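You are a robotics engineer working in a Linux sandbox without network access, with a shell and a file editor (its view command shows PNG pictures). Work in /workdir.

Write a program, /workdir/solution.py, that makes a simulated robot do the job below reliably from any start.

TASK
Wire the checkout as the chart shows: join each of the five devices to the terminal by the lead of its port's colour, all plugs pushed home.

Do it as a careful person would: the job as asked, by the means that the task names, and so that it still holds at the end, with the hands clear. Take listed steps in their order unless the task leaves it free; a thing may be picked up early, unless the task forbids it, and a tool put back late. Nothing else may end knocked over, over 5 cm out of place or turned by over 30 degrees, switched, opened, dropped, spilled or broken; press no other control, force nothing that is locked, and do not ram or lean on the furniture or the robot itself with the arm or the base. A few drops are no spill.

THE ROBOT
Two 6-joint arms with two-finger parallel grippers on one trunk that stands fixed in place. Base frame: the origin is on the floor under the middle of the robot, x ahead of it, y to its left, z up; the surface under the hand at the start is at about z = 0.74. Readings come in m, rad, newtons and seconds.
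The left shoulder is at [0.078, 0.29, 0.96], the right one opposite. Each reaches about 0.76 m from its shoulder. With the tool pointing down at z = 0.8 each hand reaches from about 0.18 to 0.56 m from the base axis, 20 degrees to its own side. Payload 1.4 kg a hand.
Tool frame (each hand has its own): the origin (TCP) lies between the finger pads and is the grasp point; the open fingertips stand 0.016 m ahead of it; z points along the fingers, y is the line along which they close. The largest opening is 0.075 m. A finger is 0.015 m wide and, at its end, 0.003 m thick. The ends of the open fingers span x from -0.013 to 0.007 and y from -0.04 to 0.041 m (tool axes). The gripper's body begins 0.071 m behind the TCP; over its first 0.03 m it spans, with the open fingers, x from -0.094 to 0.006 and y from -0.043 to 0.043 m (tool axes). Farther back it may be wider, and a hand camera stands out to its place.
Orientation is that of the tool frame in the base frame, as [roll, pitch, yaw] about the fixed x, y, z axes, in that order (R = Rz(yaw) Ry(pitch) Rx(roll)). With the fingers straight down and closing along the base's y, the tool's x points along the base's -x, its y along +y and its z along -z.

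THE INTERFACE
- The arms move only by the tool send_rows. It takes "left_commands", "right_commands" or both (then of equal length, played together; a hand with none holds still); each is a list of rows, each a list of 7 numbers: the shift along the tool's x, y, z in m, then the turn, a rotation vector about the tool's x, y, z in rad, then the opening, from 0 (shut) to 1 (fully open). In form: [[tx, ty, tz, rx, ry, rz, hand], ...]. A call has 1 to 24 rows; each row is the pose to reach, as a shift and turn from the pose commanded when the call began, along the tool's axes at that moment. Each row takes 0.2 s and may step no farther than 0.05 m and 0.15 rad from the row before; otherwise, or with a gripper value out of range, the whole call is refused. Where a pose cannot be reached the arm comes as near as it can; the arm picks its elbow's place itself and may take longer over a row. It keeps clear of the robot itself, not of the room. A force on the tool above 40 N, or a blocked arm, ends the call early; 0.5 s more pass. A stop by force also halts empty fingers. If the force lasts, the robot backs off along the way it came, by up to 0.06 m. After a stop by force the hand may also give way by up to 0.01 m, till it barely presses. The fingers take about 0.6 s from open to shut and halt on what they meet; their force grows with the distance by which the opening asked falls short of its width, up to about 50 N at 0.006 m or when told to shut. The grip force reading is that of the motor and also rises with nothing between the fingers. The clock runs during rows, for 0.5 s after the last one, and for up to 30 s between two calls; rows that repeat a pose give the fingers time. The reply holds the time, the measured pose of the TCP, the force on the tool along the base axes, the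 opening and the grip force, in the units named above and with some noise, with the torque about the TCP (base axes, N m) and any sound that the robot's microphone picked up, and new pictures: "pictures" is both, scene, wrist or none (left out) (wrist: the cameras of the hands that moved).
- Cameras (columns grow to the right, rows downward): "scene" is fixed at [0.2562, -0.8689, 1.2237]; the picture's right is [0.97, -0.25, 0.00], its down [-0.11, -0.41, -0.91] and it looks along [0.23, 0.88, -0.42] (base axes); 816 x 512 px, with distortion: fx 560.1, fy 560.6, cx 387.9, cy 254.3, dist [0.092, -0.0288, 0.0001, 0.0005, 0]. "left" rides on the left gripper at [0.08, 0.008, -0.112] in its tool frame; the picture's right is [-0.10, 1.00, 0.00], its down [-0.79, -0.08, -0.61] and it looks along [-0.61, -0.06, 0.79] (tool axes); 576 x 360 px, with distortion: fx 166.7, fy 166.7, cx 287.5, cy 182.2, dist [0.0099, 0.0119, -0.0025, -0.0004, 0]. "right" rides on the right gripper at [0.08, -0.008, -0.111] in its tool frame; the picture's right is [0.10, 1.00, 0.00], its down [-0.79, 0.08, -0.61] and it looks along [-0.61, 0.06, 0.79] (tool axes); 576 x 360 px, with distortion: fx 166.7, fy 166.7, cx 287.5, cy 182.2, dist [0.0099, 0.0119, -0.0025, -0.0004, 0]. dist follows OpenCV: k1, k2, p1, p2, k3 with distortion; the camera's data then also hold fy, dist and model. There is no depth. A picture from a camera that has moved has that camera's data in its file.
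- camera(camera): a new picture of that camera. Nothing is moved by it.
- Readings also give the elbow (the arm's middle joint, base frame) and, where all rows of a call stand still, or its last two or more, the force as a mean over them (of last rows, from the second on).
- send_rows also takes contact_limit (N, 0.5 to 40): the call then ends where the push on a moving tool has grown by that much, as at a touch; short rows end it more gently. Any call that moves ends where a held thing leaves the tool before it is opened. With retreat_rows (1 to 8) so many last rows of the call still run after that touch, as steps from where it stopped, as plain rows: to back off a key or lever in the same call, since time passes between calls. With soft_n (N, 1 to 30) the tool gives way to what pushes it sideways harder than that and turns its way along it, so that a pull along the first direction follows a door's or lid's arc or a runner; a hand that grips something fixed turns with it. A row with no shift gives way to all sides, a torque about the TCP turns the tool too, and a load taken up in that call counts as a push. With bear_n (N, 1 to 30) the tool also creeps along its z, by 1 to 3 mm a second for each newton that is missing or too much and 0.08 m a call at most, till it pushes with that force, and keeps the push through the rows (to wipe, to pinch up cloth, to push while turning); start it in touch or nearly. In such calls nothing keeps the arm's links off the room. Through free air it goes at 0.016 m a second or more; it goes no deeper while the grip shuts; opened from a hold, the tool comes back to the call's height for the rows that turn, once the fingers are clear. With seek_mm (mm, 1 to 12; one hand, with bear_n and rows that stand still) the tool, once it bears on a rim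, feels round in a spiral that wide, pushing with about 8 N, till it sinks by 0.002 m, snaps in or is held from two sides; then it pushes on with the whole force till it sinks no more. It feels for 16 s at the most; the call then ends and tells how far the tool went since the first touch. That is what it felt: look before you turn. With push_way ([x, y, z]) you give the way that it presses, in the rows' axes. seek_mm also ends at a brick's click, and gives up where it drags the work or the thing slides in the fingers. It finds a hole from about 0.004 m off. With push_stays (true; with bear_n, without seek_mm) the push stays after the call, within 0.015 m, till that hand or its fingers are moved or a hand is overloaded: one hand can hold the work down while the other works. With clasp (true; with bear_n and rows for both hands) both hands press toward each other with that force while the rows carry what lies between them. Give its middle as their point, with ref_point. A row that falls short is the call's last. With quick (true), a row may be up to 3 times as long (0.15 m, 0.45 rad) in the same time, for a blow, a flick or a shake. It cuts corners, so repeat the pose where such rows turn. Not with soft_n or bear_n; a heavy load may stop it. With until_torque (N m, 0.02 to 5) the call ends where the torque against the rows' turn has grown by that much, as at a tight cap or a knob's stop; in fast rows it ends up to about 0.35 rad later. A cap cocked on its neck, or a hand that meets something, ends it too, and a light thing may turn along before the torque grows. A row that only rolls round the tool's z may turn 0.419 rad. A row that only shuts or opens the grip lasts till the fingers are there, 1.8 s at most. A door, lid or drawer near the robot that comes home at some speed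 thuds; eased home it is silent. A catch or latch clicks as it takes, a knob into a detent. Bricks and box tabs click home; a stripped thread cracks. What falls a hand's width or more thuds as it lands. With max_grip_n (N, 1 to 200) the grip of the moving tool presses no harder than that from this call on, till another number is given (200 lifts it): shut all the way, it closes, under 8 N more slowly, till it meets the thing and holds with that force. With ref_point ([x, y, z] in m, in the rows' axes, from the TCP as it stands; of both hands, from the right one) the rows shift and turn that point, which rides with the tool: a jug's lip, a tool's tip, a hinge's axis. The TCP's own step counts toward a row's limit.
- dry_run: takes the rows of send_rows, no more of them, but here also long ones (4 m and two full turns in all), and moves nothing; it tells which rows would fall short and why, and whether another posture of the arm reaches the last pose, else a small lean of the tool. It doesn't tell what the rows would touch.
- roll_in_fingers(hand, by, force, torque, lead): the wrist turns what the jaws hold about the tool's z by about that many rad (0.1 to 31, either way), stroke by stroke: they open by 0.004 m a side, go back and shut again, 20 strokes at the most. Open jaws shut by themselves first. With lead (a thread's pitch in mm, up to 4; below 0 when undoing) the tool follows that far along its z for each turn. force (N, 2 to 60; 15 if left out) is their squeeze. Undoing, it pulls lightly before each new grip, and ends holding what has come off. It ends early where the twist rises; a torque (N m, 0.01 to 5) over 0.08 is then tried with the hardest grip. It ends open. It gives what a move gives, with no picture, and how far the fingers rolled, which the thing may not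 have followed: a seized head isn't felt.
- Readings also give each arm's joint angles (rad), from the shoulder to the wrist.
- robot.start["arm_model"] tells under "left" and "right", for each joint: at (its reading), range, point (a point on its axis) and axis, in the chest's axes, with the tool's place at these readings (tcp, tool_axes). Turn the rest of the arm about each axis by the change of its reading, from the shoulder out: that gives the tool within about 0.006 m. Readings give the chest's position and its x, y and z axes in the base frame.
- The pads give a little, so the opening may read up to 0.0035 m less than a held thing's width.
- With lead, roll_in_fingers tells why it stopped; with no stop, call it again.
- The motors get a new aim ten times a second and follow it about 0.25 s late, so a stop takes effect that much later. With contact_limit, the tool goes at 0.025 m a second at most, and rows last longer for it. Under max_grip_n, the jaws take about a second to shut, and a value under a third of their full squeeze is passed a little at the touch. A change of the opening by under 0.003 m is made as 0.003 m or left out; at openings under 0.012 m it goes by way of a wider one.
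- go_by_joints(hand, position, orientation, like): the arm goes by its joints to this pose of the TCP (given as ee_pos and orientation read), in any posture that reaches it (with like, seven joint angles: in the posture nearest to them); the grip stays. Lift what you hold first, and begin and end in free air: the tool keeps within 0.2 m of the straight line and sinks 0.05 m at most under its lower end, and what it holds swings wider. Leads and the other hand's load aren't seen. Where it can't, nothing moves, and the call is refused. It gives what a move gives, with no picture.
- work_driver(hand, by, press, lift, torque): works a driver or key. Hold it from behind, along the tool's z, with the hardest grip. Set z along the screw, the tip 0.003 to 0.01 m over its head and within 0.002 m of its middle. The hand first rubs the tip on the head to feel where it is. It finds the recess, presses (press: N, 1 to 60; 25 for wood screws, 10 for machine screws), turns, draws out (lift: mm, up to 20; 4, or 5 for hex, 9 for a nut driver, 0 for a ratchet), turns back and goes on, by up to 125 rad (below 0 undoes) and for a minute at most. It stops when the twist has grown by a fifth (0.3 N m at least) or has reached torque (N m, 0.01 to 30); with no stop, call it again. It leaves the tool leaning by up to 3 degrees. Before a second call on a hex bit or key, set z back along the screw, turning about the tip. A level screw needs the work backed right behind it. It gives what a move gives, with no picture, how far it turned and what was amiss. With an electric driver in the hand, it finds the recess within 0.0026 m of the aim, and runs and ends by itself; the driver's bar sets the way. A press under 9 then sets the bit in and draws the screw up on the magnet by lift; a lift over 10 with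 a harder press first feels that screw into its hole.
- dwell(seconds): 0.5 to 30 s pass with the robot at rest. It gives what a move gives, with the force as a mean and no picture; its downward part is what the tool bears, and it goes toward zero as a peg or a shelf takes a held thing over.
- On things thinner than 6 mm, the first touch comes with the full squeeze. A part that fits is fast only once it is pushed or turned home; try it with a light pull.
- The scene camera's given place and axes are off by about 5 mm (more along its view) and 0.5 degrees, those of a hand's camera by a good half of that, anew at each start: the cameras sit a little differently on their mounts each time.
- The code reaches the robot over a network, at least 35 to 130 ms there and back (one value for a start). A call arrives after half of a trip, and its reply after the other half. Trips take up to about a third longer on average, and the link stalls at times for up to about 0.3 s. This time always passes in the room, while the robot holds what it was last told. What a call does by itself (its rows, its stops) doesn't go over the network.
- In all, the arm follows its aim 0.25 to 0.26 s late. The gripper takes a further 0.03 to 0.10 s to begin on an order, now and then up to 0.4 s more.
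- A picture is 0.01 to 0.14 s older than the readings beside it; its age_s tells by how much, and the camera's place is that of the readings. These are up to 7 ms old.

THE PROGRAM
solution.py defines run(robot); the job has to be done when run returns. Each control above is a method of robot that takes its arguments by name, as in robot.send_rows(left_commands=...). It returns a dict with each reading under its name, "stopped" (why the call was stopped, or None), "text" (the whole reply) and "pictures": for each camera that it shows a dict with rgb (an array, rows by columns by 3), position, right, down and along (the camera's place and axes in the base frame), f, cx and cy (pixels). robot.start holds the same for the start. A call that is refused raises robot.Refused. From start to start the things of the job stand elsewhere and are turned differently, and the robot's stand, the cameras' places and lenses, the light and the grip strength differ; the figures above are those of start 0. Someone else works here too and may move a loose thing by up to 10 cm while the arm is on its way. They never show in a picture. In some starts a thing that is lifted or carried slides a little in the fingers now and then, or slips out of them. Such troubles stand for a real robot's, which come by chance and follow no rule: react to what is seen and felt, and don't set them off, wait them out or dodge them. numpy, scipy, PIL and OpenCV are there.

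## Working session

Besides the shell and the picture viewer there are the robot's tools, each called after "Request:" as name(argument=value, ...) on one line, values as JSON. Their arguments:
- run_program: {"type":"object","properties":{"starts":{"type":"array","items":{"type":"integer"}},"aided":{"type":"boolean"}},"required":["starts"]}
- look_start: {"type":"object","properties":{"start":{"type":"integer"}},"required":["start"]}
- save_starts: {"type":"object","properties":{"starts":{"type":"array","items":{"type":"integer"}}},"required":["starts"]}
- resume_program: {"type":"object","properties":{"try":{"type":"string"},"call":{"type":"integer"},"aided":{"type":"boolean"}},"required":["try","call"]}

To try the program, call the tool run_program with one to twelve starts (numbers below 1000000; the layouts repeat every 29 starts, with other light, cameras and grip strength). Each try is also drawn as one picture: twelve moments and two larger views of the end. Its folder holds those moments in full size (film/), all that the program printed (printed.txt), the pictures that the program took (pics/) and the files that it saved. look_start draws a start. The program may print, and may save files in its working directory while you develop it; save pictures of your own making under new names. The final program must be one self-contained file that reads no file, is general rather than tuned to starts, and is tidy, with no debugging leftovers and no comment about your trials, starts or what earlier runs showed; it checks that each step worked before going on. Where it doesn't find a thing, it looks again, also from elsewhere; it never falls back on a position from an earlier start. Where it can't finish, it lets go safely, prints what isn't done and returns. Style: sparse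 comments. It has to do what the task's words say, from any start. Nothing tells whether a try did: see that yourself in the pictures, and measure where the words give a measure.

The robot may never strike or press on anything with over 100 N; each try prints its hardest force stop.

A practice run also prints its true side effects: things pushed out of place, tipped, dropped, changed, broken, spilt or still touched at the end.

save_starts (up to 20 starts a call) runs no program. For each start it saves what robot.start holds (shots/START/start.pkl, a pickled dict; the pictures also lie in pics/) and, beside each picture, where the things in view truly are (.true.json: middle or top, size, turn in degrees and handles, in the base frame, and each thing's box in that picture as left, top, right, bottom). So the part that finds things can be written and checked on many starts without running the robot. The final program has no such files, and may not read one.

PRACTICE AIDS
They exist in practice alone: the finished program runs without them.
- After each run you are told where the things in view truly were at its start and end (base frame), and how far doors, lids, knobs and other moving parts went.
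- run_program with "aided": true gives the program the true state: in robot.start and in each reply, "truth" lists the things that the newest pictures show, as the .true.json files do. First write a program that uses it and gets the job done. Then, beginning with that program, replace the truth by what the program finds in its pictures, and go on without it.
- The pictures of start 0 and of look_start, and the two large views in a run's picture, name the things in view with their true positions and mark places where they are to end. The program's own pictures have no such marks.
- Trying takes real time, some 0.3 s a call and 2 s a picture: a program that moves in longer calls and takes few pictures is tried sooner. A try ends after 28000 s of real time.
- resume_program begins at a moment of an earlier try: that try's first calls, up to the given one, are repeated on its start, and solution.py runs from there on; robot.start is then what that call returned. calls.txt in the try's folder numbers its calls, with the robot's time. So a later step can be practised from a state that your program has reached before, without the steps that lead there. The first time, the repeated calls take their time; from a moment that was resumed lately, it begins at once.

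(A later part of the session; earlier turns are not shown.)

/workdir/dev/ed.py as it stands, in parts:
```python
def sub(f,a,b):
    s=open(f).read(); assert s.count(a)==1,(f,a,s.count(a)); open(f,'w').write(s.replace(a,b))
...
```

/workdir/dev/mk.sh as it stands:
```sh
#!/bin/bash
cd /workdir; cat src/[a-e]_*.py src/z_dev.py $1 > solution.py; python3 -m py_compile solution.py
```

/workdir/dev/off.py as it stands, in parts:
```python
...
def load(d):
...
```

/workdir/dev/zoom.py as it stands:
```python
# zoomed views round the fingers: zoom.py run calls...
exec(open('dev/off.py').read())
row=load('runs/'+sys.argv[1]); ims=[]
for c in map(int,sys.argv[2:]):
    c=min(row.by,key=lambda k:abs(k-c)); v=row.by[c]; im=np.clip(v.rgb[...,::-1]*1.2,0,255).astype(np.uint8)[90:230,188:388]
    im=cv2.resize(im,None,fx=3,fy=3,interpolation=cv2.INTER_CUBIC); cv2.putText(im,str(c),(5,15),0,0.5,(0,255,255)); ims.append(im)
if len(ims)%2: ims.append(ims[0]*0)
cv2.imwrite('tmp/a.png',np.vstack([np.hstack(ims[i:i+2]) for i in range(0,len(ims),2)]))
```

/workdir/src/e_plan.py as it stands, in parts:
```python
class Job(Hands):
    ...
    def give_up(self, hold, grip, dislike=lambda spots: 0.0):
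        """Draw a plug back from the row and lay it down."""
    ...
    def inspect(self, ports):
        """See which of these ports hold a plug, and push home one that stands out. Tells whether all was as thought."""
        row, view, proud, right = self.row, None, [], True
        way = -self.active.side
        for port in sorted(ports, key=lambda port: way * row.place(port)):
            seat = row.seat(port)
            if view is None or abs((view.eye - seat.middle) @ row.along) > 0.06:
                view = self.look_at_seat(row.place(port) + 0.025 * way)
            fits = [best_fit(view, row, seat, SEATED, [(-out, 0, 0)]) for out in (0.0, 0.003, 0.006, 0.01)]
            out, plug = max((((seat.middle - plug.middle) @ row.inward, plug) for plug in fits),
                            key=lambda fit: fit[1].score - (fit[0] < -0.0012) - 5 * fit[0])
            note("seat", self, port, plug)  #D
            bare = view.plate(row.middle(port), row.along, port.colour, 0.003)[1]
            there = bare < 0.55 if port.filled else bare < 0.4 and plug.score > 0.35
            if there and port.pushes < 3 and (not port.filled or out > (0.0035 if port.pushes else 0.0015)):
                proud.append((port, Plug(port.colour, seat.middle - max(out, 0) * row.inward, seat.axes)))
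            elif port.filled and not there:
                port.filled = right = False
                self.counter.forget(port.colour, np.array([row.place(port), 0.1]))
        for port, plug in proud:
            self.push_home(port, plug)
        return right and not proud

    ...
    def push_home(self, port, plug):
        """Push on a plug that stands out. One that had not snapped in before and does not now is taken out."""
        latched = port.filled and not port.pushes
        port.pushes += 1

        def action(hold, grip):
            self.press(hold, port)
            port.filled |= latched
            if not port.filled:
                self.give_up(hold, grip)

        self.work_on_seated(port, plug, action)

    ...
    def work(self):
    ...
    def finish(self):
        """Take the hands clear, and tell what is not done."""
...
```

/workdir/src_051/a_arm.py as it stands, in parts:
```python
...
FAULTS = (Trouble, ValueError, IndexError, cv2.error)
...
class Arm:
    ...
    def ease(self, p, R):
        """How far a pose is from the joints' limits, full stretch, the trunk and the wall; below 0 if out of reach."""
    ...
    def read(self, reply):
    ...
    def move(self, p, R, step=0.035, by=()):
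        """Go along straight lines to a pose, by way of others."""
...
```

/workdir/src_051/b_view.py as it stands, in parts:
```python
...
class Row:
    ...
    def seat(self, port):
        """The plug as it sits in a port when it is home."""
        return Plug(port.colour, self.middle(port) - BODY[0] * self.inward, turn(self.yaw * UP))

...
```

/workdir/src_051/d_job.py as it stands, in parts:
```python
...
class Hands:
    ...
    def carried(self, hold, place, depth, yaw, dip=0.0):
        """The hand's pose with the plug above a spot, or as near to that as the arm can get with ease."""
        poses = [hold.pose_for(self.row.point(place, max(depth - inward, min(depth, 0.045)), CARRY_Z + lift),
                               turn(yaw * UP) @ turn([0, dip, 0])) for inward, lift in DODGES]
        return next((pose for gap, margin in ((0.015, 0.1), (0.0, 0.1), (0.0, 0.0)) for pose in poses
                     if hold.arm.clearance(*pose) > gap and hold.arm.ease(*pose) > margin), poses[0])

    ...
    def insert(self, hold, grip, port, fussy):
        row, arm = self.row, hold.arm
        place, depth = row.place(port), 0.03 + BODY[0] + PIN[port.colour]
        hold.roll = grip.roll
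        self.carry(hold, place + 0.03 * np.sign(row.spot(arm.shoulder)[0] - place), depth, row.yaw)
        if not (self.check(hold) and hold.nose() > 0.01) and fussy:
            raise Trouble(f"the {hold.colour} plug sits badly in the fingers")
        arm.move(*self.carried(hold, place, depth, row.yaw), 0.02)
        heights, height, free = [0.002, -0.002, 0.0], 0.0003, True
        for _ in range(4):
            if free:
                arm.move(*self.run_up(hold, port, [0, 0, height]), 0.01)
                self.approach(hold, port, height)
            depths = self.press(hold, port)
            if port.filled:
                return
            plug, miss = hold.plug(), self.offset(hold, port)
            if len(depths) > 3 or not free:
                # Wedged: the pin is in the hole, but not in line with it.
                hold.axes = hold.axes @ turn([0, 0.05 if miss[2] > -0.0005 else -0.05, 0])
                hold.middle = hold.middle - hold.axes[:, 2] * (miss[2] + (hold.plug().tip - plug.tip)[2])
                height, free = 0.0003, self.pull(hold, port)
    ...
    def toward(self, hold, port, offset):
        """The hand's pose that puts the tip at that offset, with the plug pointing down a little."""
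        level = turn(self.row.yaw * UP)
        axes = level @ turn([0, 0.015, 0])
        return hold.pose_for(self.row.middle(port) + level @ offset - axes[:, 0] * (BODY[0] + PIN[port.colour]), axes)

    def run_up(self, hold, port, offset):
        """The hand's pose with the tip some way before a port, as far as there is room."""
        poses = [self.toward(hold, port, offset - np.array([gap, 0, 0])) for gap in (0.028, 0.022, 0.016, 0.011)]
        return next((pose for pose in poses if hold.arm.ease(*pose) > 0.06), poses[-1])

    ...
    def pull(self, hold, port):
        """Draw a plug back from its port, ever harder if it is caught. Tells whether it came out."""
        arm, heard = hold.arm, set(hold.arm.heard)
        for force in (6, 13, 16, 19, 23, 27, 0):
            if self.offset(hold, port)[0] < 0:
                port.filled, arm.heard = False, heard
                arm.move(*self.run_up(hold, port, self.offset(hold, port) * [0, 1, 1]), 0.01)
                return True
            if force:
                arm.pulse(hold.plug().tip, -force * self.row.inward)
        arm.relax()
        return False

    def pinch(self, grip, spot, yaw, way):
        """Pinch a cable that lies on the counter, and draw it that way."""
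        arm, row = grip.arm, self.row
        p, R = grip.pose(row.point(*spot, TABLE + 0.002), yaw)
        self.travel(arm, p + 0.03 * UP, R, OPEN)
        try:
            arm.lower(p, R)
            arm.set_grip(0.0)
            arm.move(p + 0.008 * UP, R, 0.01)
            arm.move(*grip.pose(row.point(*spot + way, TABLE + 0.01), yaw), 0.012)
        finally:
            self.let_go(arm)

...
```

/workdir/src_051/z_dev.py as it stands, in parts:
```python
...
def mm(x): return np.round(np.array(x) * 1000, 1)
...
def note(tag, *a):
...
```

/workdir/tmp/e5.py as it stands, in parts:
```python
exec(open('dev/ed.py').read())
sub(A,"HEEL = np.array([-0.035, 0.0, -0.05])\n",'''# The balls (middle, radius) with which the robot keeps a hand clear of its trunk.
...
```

View /workdir/tmp/a.png

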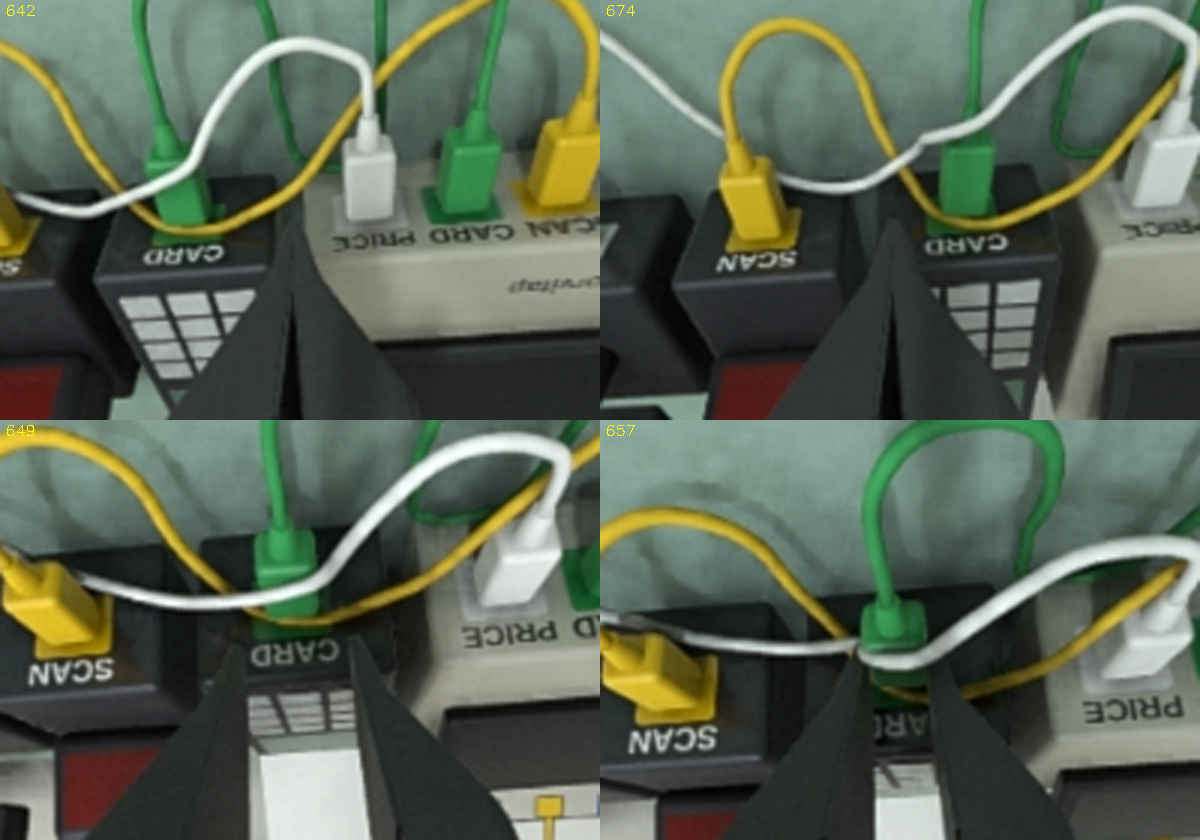

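```bash
cd /workdir; cat > dev/h3.py <<'E'
import sys,glob,re,pickle,numpy as np
rows=[]
for d in sorted(sum([glob.glob('runs/%s_*'%k) for k in sys.argv[1:]],[])):
    try: D=pickle.load(open(d+'/log.pkl','rb'))
    except Exception as e: continue
    yaw=np.round(D['row'][0]/(np.pi/4))*np.pi/4; inw=np.array([np.cos(yaw),np.sin(yaw),0]); al=np.array([-inw[1],inw[0],0])
    by={r.get('call'):r for r in D['log']}; R=[]
    for l in open(d+'/notes.txt'):
        m=re.match(r'(\d+) seat (\w+) (-?[\d.]+) \[ *(-?[\d.]+) +(-?[\d.]+) +(-?[\d.]+) *\] ([\d.]+)',l)
        if not m: continue
        T=[t for t in by[int(m[1])].get('truth',[]) if t['name']==m[2]+' plug']
        T=[t for t in T if abs(np.dot(t['centre'],al)*1000-float(m[3]))<35 and t['centre'][2]>0.765]
        if T: R.append([d[5:],int(m[1]),m[2],float(m[4]),float(m[7]),np.dot(T[0]['centre'],inw)*1000-{'blue':2,'white':2.5}.get(m[2],0),T[0]['yaw']-np.degrees(yaw)+90,T[0]['tilt']])
    if R:
        f=np.median([r[5] for r in R])
        for r in R: r[5]-=f
        rows+=R
print(len(rows))
e=np.array([(r[3],r[5]) for r in rows]); ok=np.abs(e[:,1])<0.9
print('truly home: measured pct',np.percentile(e[ok,0],[0,0.3,1,5,50,95,100]))
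for r in sorted(rows,key=lambda r:min(r[3],r[5]))[:45]: print(r[0],r[1],r[2],'meas %.1f score %.2f true %.1f yaw %.0f tilt %.0f'%tuple(r[3:]))
E
python3 dev/h3.py 046 047 049 051 052
```

```text
813
truly home: measured pct [-4.9    -3.4136 -2.5    -1.4     0.      0.5     0.9   ]
051_start384 836 red meas -6.7 score 0.84 true -4.2 yaw -2 tilt 94
051_start442 894 yellow meas -4.9 score 0.75 true -0.3 yaw -1 tilt 90
051_start384 1099 red meas -4.1 score 0.79 true -2.8 yaw -6 tilt 93
052_start819 867 white meas -3.9 score 0.67 true 0.3 yaw -1 tilt 91
052_start546 642 green meas -3.8 score 0.60 true -3.2 yaw -2 tilt 92
051_start413 1229 blue meas -3.7 score 0.14 true -0.6 yaw 0 tilt 90
052_start546 674 green meas -3.4 score 0.68 true -2.4 yaw -6 tilt 94
051_start604 890 green meas -3.2 score 0.66 true -2.8 yaw 1 tilt 94
052_start778 755 white meas -2.9 score 0.67 true 0.3 yaw 0 tilt 90
051_start384 836 yellow meas -1.0 score 0.49 true -2.8 yaw -10 tilt 87
051_start413 745 red meas -2.8 score 0.39 true -1.4 yaw -2 tilt 93
051_start633 588 white meas -2.6 score 0.78 true 0.3 yaw 0 tilt 90
052_start720 687 white meas -2.6 score 0.65 true 0.3 yaw -1 tilt 90
046_start297 978 white meas -2.5 score 0.58 true 0.1 yaw -1 tilt 90
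051_start604 894 white meas -2.5 score 0.82 true 0.3 yaw 0 tilt 90
052_start761 725 white meas -2.5 score 0.68 true 0.1 yaw -1 tilt 90
051_start413 1169 white meas -2.3 score 0.60 true 0.3 yaw 0 tilt 90
049_start430 830 white meas -2.2 score 0.70 true 0.3 yaw 0 tilt 90
051_start604 411 white meas -2.2 score 0.73 true 0.3 yaw 0 tilt 90
051_start604 926 white meas -2.2 score 0.77 true 0.3 yaw 0 tilt 90
052_start819 844 white meas -2.2 score 0.70 true 0.3 yaw -1 tilt 90
047_start310 644 green meas -2.0 score 0.79 true 0.0 yaw 0 tilt 91
049_start355 939 white meas -1.9 score 0.70 true 0.1 yaw -1 tilt 90
049_start430 878 white meas -1.9 score 0.70 true -0.4 yaw -1 tilt 90
051_start442 925 white meas -1.9 score 0.67 true 0.0 yaw 0 tilt 90
052_start703 742 white meas -1.9 score 0.70 true 0.0 yaw 0 tilt 90
049_start343 1202 white meas -1.8 score 0.70 true 0.3 yaw -1 tilt 90
051_start384 1443 white meas -1.8 score 0.64 true -0.4 yaw -1 tilt 90
051_start517 702 white meas -1.5 score 0.84 true -1.8 yaw 0 tilt 91
051_start384 844 white meas -1.7 score 0.73 true 0.3 yaw -1 tilt 90
051_start488 701 white meas -1.7 score 0.68 true -0.4 yaw -1 tilt 90
052_start732 737 white meas -1.7 score 0.58 true 0.1 yaw -1 tilt 90
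047_start309 533 green meas -1.6 score 0.63 true 0.0 yaw 0 tilt 90
051_start413 1233 white meas -1.6 score 0.71 true 0.3 yaw -1 tilt 90
051_start488 672 white meas -1.6 score 0.68 true 0.3 yaw 0 tilt 90
052_start691 635 white meas -1.6 score 0.67 true 0.3 yaw -1 tilt 90
052_start749 992 white meas -1.6 score 0.64 true 0.3 yaw -1 tilt 90
052_start778 786 white meas -1.6 score 0.70 true -0.4 yaw -1 tilt 90
049_start343 756 white meas -1.5 score 0.71 true 0.3 yaw -1 tilt 90
049_start372 663 white meas -1.5 score 0.68 true 0.3 yaw 0 tilt 90
049_start430 826 green meas -1.5 score 0.69 true -0.7 yaw 180 tilt 92
051_start442 896 white meas -1.5 score 0.70 true 0.0 yaw 0 tilt 90
051_start517 706 white meas -1.5 score 0.64 true 0.3 yaw 0 tilt 90
051_start662 715 white meas -1.5 score 0.71 true -0.4 yaw -1 tilt 90
052_start761 759 white meas -1.5 score 0.65 true 0.1 yaw -1 tilt 90
```

```bash
cd /workdir; awk '$1>=351 && $1<=376' runs/052_start546/notes.txt | cut -c1-150 | grep -v slid; python3 dev/zoom.py 052_start546 356 364 374 382 403 408
```

```text
351 look left 4 [ 0.2 -0.  -0.4 -0.7 -1.  -0.8]
351 plugs r:(-231 141 16),(-384 174 -46) b:(-194 174 2),(-69 202 14) g:(46 143 15),(-83 117 5) y: w:
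351 ==== wire green [-83.4 116.6] 5 left 0.6  -> -201.5 t 429.5
354 look left 10 [-0.2 -0.1  0.2  0.3  1.7 -0.1]
356 look left 9 [ 0.  -0.2 -0.1  0.5  2.4 -0.6]
356 low [0.348  0.2365 0.7491] 46.2 0.84
363 look left 8 [-0.7  0.3  0.1  0.3  2.  -0.3]
363 shut [-0.6  0.4  0.5] 0.0172 lift 0.0
363 hold true -9 moved [ 0.2 -0.6  0. ] [ 0.  -0.  -0.3] tip [ 0.2 -0.8  0. ] score 0.77 from tcp [  9.3  -0.6 -10.7] pitch 0.0
372 look left 8 [-0.3  0.  -0.3 -0.   1.4 -0.2]
372 shut [-2.8 -0.4 -0.4] 0.0168 lift 0.003
372 hold true -6 moved [-2.4 -0.5 -0. ] [ 0.  -0.  -0.4] tip [-2.4 -0.6  0. ] score 0.81 from tcp [  8.9  -0.4 -12.8] pitch 0.0
372 route 0.0 [[-81.0, 128.0, 813.0], [-126.0, 96.0, 813.0]]
374 look left 10 [ 0.4 -0.4 -0.1  0.5 -0.8  1.2]
374 check true -5 moved [0.1 0.  0.2] [ 0. -0. -0.] tip [0.1 0.  0.2] score 0.63 from tcp [  8.9  -0.4 -12.6] pitch 0.3
```

View /workdir/tmp/a.png

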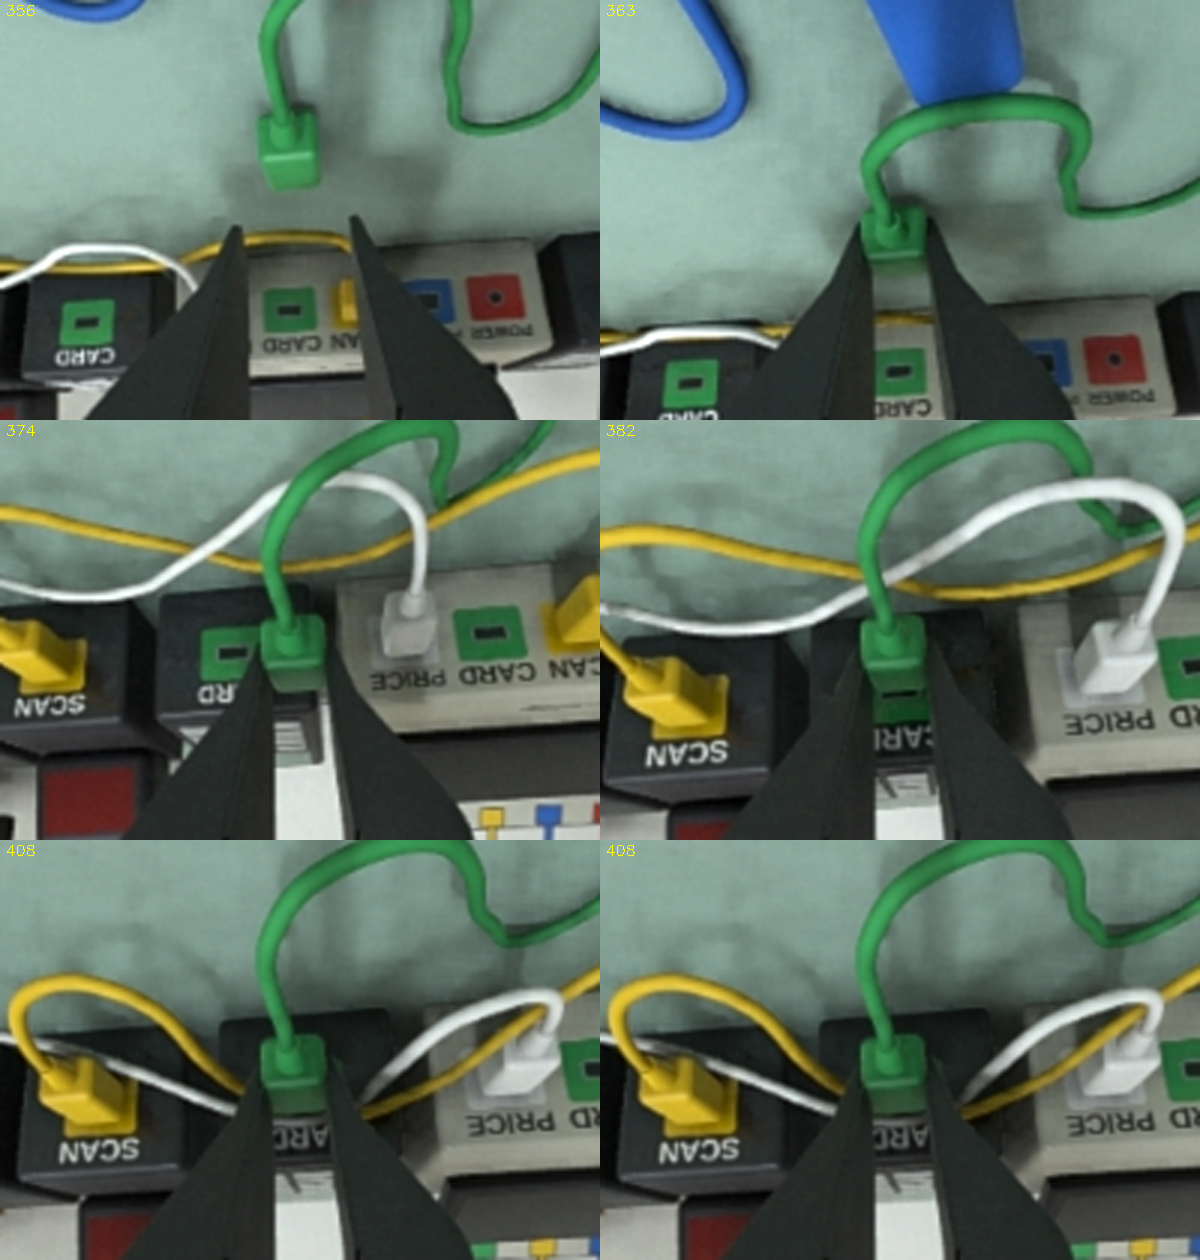

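```bash
cd /workdir; cat > tmp/q.py <<'E'
import pickle,sys,numpy as np
d=sys.argv[1]; D=pickle.load(open('runs/'+d+'/log.pkl','rb')); yaw=D['row'][0]; inw=np.array([np.cos(yaw),np.sin(yaw),0]); al=np.array([-inw[1],inw[0],0])
for r in D['log'][1:]:
    if int(sys.argv[2])<=r['call']<=int(sys.argv[3]):
        s='left' if 'left_commands' in r['args'] else 'right'; p=np.array(r[s+'_ee_pos']); rows=np.array(r['args'][s+'_commands'])
        T=[(t['centre'],t['tilt']) for t in r.get('truth',[]) if t['name']==sys.argv[4]+' plug' and t['centre'][2]>0.752]
        print(r['call'],np.round([p@inw*1000,p@al*1000,p[2]*1000],1),'F',np.round([np.dot(r[s+'_force'],inw),r[s+'_force'][2]]),len(rows),'max shift %.0f'%(np.linalg.norm(rows[:,:3],axis=1).max()*1000),r['stopped'],[(np.round([np.dot(c,inw)*1000,c[2]*1000]),t) for c,t in T])
E
python3 tmp/q.py 052_start546 392 405 green
```

```text
392 [ 497.4 -200.3  788.6] F [-3.  0.] 11 max shift 114 None [(array([503., 777.]), 83)]
393 [ 499.  -199.9  787.7] F [-4. -0.] 11 max shift 125 None [(array([505., 776.]), 84)]
394 [ 499.3 -199.9  787.6] F [-3.  2.] 15 max shift 146 None [(array([505., 776.]), 84)]
395 [ 498.6 -200.3  787.9] F [ 1. -0.] 1 max shift 15 None [(array([505., 776.]), 84)]
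396 [ 495.7 -201.7  787.7] F [ 3. -2.] 7 max shift 36 None [(array([505., 776.]), 84)]
397 [ 495.5 -201.6  787.7] F [ 1. -2.] 7 max shift 65 None [(array([505., 776.]), 84)]
398 [ 495.4 -201.8  787.6] F [ 0. -0.] 11 max shift 80 None [(array([505., 776.]), 84)]
399 [ 495.3 -201.8  787.6] F [2. 0.] 11 max shift 98 None [(array([505., 776.]), 84)]
400 [ 495.1 -202.1  787.6] F [4. 2.] 11 max shift 120 None [(array([505., 776.]), 84)]
401 [ 472.9 -196.   778.9] F [-3.  1.] 15 max shift 142 None [(array([478., 767.]), 81)]
402 [ 464.2 -196.4  771.6] F [ 1. -1.] 5 max shift 14 None [(array([473., 761.]), 88)]
403 [ 460.1 -196.8  781.1] F [-0. -3.] 2 max shift 16 None [(array([469., 770.]), 88)]
404 [ 462.7 -198.9  787.1] F [-0. -2.] 1 max shift 7 None [(array([470., 776.]), 89)]
405 [ 466.4 -201.3  789.7] F [-1. -2.] 1 max shift 5 None [(array([473., 779.]), 89)]
```

```bash
cd /workdir; rm -rf src_052; cp -r src src_052; cat > tmp/p.py <<'E'
exec(open('dev/ed.py').read())
sub(D,'''        arm.move(*self.carried(hold, place, depth, row.yaw), 0.02)
        heights, height, free = [0.002, -0.002, 0.0], 0.0003, True
''','''        arm.move(*self.carried(hold, place, depth, row.yaw), 0.02)
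        self.plug_in(hold, port)

    def plug_in(self, hold, port, free=True):
        """Bring a held plug home, learning from each try that fails. If it is not free, it is in the hole already."""
        arm, heights, height = hold.arm, [0.002, -0.002, 0.0], 0.0003
''')
sub(D,'''            if self.offset(hold, port)[0] < 0:
                port.filled, arm.heard = False, heard
                arm.move(*self.run_up(hold, port, self.offset(hold, port) * [0, 1, 1]), 0.01)
                return True
''','''            if self.offset(hold, port)[0] < 0:
                port.filled, arm.heard = False, heard
                self.step_back(hold, port)
                return True
''')
sub(D,'''    def pinch(self''','''    def step_back(self, hold, port):
        """Go to the run-up again. A plug that came out with a jerk may have dipped under cables: it goes round them."""
        arm, offset = hold.arm, self.offset(hold, port)
        way = [self.toward(hold, port, [-gap, 0, z]) for gap, z in ((0.07, -0.002), (0.085, 0.026), (0.03, 0.026))]
        note("pulled", mm(offset), min(arm.ease(*pose) for pose in way))  #D
        if offset[0] < -0.008 and min(arm.ease(*pose) for pose in way) > 0.04:
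            arm.move(*self.run_up(hold, port, np.zeros(3)), 0.015, way)
        else:
            arm.move(*self.run_up(hold, port, offset * [0, 1, 1]), 0.01)

    def pinch(self''')
sub(E,'''            if there and port.pushes < 3 and (not port.filled or out > (0.0035 if port.pushes else 0.0015)):
''','''            limit = 0.0015 if not port.pushes else 0.0035 if port.colour == "white" else 0.0022
            if there and port.pushes < 3 and (not port.filled or out > limit):
''')
sub(E,'''        """Push on a plug that stands out. One that had not snapped in before and does not now is taken out."""''','''        """Push on a plug that stands out. If it never snapped in, or a push has not helped, plug it in anew."""''')
sub(E,'''            if not port.filled:
                self.give_up(hold, grip)

        self.work_on_seated''','''            if not port.filled:
                self.plug_in(hold, port, self.pull(hold, port))

        self.work_on_seated''')
E
python3 tmp/p.py; cat dev/m.py dev/m_esc.py; grep -n "def action" -A8 src/e_plan.py
```

```text
def main(job):
    job.work()
    job.finish()
def run(robot):
    D = pickle.load(open('/workdir/runs/049_start343/log.pkl', 'rb'))
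    now = robot.start
    class Rb:
        start = D['log'][0]; Refused = robot.Refused
        def send_rows(s, **k):
            r = robot.send_rows(**k); print(r['left_ee_pos'], r['stopped'], r['text'].partition('can: ')[2][:90].split('\n')[0]); return r
    global note
    note = lambda *a: None
    job = Job(Rb())
    for a, x in zip(job.arms, D['arms']):
        rb = a.robot; a.__dict__.update(x); a.robot = rb; a.read(now); a.command = a.q.copy(); a.adrift = 2
    job.active = job.arms[0]
    job.finish()
302:        def action(hold, grip):
303-            self.press(hold, port)
304-            port.filled |= latched
305-            if not port.filled:
306-                self.plug_in(hold, port, self.pull(hold, port))
307-
308-        self.work_on_seated(port, plug, action)
309-
310-    def tow_out(self, port):
```

```bash
cd /workdir; cat > dev/m_replug.py <<'E'
def main(job):
    job.work()
    note('==== REPLUG')
    for port in list(job.row.ports):
        port.pushes = 1
        try: job.push_home(port, job.row.seat(port))
        except FAULTS as t: note('TROUBLE', t)
    for _ in range(3):
        if job.inspect([p for p in job.row.ports if p.filled]): break
    job.finish()
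E
dev/mk.sh dev/m_replug.py
```

```text
(no output)
```

Request:
run_program(starts=[546,413,830,831], aided=true)

```text
start 546: the program ran to its end; ended at 1383 s after 1132 calls; force stops 0; side effects: none; picture: runs/053_start546/film.png
truly, at the start (base frame, m): blue lead middle [0.251, 0.365, 0.743]; blue plug middle [0.243, 0.429, 0.748], turned -49.0 degrees; blue plug middle [0.314, 0.348, 0.748], turned -49.0 degrees; red lead middle [0.331, 0.223, 0.743]; red plug middle [0.305, 0.283, 0.748], turned -34.0 degrees; red plug middle [0.395, 0.223, 0.748], turned -34.0 degrees; green lead middle [0.122, 0.524, 0.743]; green plug middle [0.102, 0.585, 0.748], turned -39.0 degrees; green plug middle [0.186, 0.517, 0.748], turned -39.0 degrees; yellow lead middle [0.481, -0.008, 0.743]; yellow plug middle [0.499, 0.053, 0.748], turned -74.0 degrees; yellow plug middle [0.528, -0.051, 0.748], turned -74.0 degrees; white lead middle [0.483, 0.141, 0.743]; white plug middle [0.454, 0.199, 0.748], turned -29.0 degrees; white plug middle [0.549, 0.147, 0.748], turned -29.0 degrees; wiring chart middle [0.584, 0.541, 0.873], turned -46.0 degrees
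truly, at the end (base frame, m): blue lead middle [0.237, 0.395, 0.762]; blue plug middle [0.371, 0.351, 0.774], turned -45.0 degrees; blue plug middle [0.222, 0.498, 0.774], turned -46.0 degrees; red lead middle [0.221, 0.341, 0.761]; red plug middle [0.225, 0.287, 0.749], turned -109.0 degrees; red plug middle [0.294, 0.426, 0.775], turned -45.0 degrees; green lead middle [0.433, 0.233, 0.76]; green plug middle [0.421, 0.299, 0.774], turned -45.0 degrees; green plug middle [0.498, 0.222, 0.774], turned -44.0 degrees; yellow lead middle [0.443, 0.212, 0.765]; yellow plug middle [0.395, 0.324, 0.774], turned -44.0 degrees; yellow plug middle [0.554, 0.166, 0.774], turned -46.0 degrees; white lead middle [0.498, 0.157, 0.766]; white plug middle [0.448, 0.275, 0.774], turned -45.0 degrees; white plug middle [0.613, 0.111, 0.774], turned -45.0 degrees; wiring chart middle [0.584, 0.541, 0.873], turned -46.0 degrees
Not wired: the red, blue lead.
cpu 40.535315671 FILLED 8 {'red': 0, 'blue': 1, 'green': 1, 'yellow': 0, 'white': 0}

start 413: the program ran to its end; ended at 1665 s after 1250 calls; force stops 0; side effects: none; picture: runs/053_start413/film.png
truly, at the start (base frame, m): blue lead middle [0.284, 0.407, 0.743]; blue plug middle [0.28, 0.472, 0.748], turned -52.0 degrees; blue plug middle [0.346, 0.386, 0.748], turned -52.0 degrees; red lead middle [0.401, 0.29, 0.743]; red plug middle [0.386, 0.353, 0.748], turned -44.0 degrees; red plug middle [0.464, 0.279, 0.748], turned -43.0 degrees; green lead middle [0.147, 0.518, 0.743]; green plug middle [0.164, 0.58, 0.748], turned -72.0 degrees; green plug middle [0.197, 0.477, 0.748], turned -72.0 degrees; yellow lead middle [0.678, 0.075, 0.743]; yellow plug middle [0.632, 0.12, 0.748], turned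 -13.0 degrees; yellow plug middle [0.738, 0.1, 0.748], turned -9.0 degrees; white lead middle [0.53, 0.177, 0.743]; white plug middle [0.509, 0.238, 0.748], turned -37.0 degrees; white plug middle [0.596, 0.173, 0.748], turned -37.0 degrees; wiring chart middle [0.624, 0.553, 0.873], turned -48.0 degrees
truly, at the end (base frame, m): blue lead middle [0.271, 0.43, 0.768]; blue plug middle [0.406, 0.387, 0.774], turned -45.0 degrees; blue plug middle [0.259, 0.534, 0.775], turned -45.0 degrees; red lead middle [0.323, 0.411, 0.765]; red plug middle [0.38, 0.411, 0.774], turned -45.0 degrees; red plug middle [0.325, 0.457, 0.772], turned -45.0 degrees; green lead middle [0.467, 0.269, 0.76]; green plug middle [0.456, 0.335, 0.774], turned -45.0 degrees; green plug middle [0.533, 0.257, 0.774], turned -43.0 degrees; yellow lead middle [0.477, 0.245, 0.765]; yellow plug middle [0.431, 0.36, 0.774], turned -44.0 degrees; yellow plug middle [0.589, 0.201, 0.774], turned -45.0 degrees; white lead middle [0.533, 0.193, 0.766]; white plug middle [0.483, 0.311, 0.774], turned -45.0 degrees; white plug middle [0.648, 0.146, 0.774], turned -46.0 degrees; wiring chart middle [0.624, 0.553, 0.873], turned -48.0 degrees
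Not wired: the red lead.
cpu 63.226828815 FILLED 9 {'red': 1, 'blue': 0, 'green': 0, 'yellow': 1, 'white': 0}

start 830: the program ran to its end; ended at 1554 s after 1225 calls; force stops 0; side effects: none; picture: runs/053_start830/film.png
truly, at the start (base frame, m): blue lead middle [0.42, 0.117, 0.743]; blue plug middle [0.426, 0.182, 0.748], turned -61.0 degrees; blue plug middle [0.479, 0.088, 0.748], turned -61.0 degrees; red lead middle [0.427, -0.009, 0.743]; red plug middle [0.478, 0.031, 0.748], turned -109.0 degrees; red plug middle [0.442, -0.071, 0.748], turned -109.0 degrees; green lead middle [0.446, 0.247, 0.743]; green plug middle [0.42, 0.298, 0.748], turned -34.0 degrees; green plug middle [0.501, 0.196, 0.748], turned -59.0 degrees; yellow lead middle [0.464, -0.347, 0.743]; yellow plug middle [0.472, -0.284, 0.748], turned -65.0 degrees; yellow plug middle [0.517, -0.382, 0.748], turned -65.0 degrees; white lead middle [0.384, -0.17, 0.743]; white plug middle [0.436, -0.132, 0.748], turned -109.0 degrees; white plug middle [0.401, -0.234, 0.748], turned -109.0 degrees
truly, at the end (base frame, m): blue lead middle [0.46, 0.142, 0.764]; blue plug middle [0.511, 0.245, 0.773], turned -90.0 degrees; blue plug middle [0.511, 0.036, 0.774], turned -90.0 degrees; red lead middle [0.473, 0.111, 0.761]; red plug middle [0.509, 0.143, 0.774], turned -90.0 degrees; red plug middle [0.509, 0.072, 0.773], turned -90.0 degrees; green lead middle [0.471, -0.086, 0.759]; green plug middle [0.509, -0.036, 0.774], turned -92.0 degrees; green plug middle [0.508, -0.147, 0.774], turned -86.0 degrees; yellow lead middle [0.463, -0.115, 0.763]; yellow plug middle [0.509, -0.001, 0.774], turned -89.0 degrees; yellow plug middle [0.508, -0.225,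 0.773], turned -91.0 degrees; white lead middle [0.464, -0.194, 0.764]; white plug middle [0.511, -0.072, 0.774], turned -90.0 degrees; white plug middle [0.511, -0.305, 0.774], turned -90.0 degrees; orange t-shirt middle [0.461, -0.558, 0.766], its own corners (two of the hem, then the upper outer ends) [[0.468, -0.54, 0.741], [0.41, -0.574, 0.741], [0.374, -0.596, 0.745], [0.534, -0.492, 0.741]], the middle of its top edge [0.346, -0.558, 0.741], 24% lying open
All ten plugs are home.
cpu 43.329081184 FILLED 10 {'red': 0, 'blue': 2, 'green': 0, 'yellow': 0, 'white': 0}

start 831: the program ran to its end; ended at 1383 s after 1086 calls; force stops 1, the hardest at 40 N; side effects: none; picture: runs/053_start831/film.png
truly, at the start (base frame, m): blue lead middle [0.328, 0.034, 0.743]; blue plug middle [0.371, 0.083, 0.748], turned -97.0 degrees; blue plug middle [0.358, -0.024, 0.748], turned -97.0 degrees; red lead middle [0.435, 0.039, 0.743]; red plug middle [0.467, 0.095, 0.748], turned -86.0 degrees; red plug middle [0.474, -0.012, 0.748], turned -86.0 degrees; green lead middle [0.32, 0.213, 0.743]; green plug middle [0.363, 0.26, 0.748], turned -99.0 degrees; green plug middle [0.346, 0.154, 0.748], turned -99.0 degrees; yellow lead middle [0.333, -0.316, 0.743]; yellow plug middle [0.359, -0.257, 0.748], turned -81.0 degrees; yellow plug middle [0.376, -0.364, 0.748], turned -81.0 degrees; white lead middle [0.442, -0.233, 0.743]; white plug middle [0.465, -0.173, 0.748], turned -77.0 degrees; white plug middle [0.49, -0.278, 0.748], turned -77.0 degrees
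truly, at the end (base frame, m): blue lead middle [0.422, 0.102, 0.751]; blue plug middle [0.399, 0.181, 0.748], turned -41.0 degrees; blue plug middle [0.511, 0.036, 0.774], turned -90.0 degrees; red lead middle [0.473, 0.112, 0.762]; red plug middle [0.509, 0.143, 0.774], turned -90.0 degrees; red plug middle [0.509, 0.072, 0.773], turned -90.0 degrees; green lead middle [0.471, -0.092, 0.759]; green plug middle [0.509, -0.036, 0.774], turned -90.0 degrees; green plug middle [0.509, -0.145, 0.774], turned -90.0 degrees; yellow lead middle [0.461, -0.115, 0.764]; yellow plug middle [0.509, -0.001, 0.774], turned -90.0 degrees; yellow plug middle [0.509, -0.225, 0.773], turned -91.0 degrees; white lead middle [0.462, -0.191, 0.766]; white plug middle [0.511, -0.072, 0.774], turned -90.0 degrees; white plug middle [0.511, -0.305, 0.774], turned -90.0 degrees; orange t-shirt middle [0.461, -0.558, 0.766], its own corners (two of the hem, then the upper outer ends) [[0.468, -0.54, 0.741], [0.41, -0.574, 0.741], [0.374, -0.596, 0.745], [0.534, -0.492, 0.741]], the middle of its top edge [0.346, -0.558, 0.741], 24% lying open
Not wired: the blue lead.
cpu 36.389474436 FILLED 9 {'red': 0, 'blue': 0, 'green': 0, 'yellow': 0, 'white': 0}
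```

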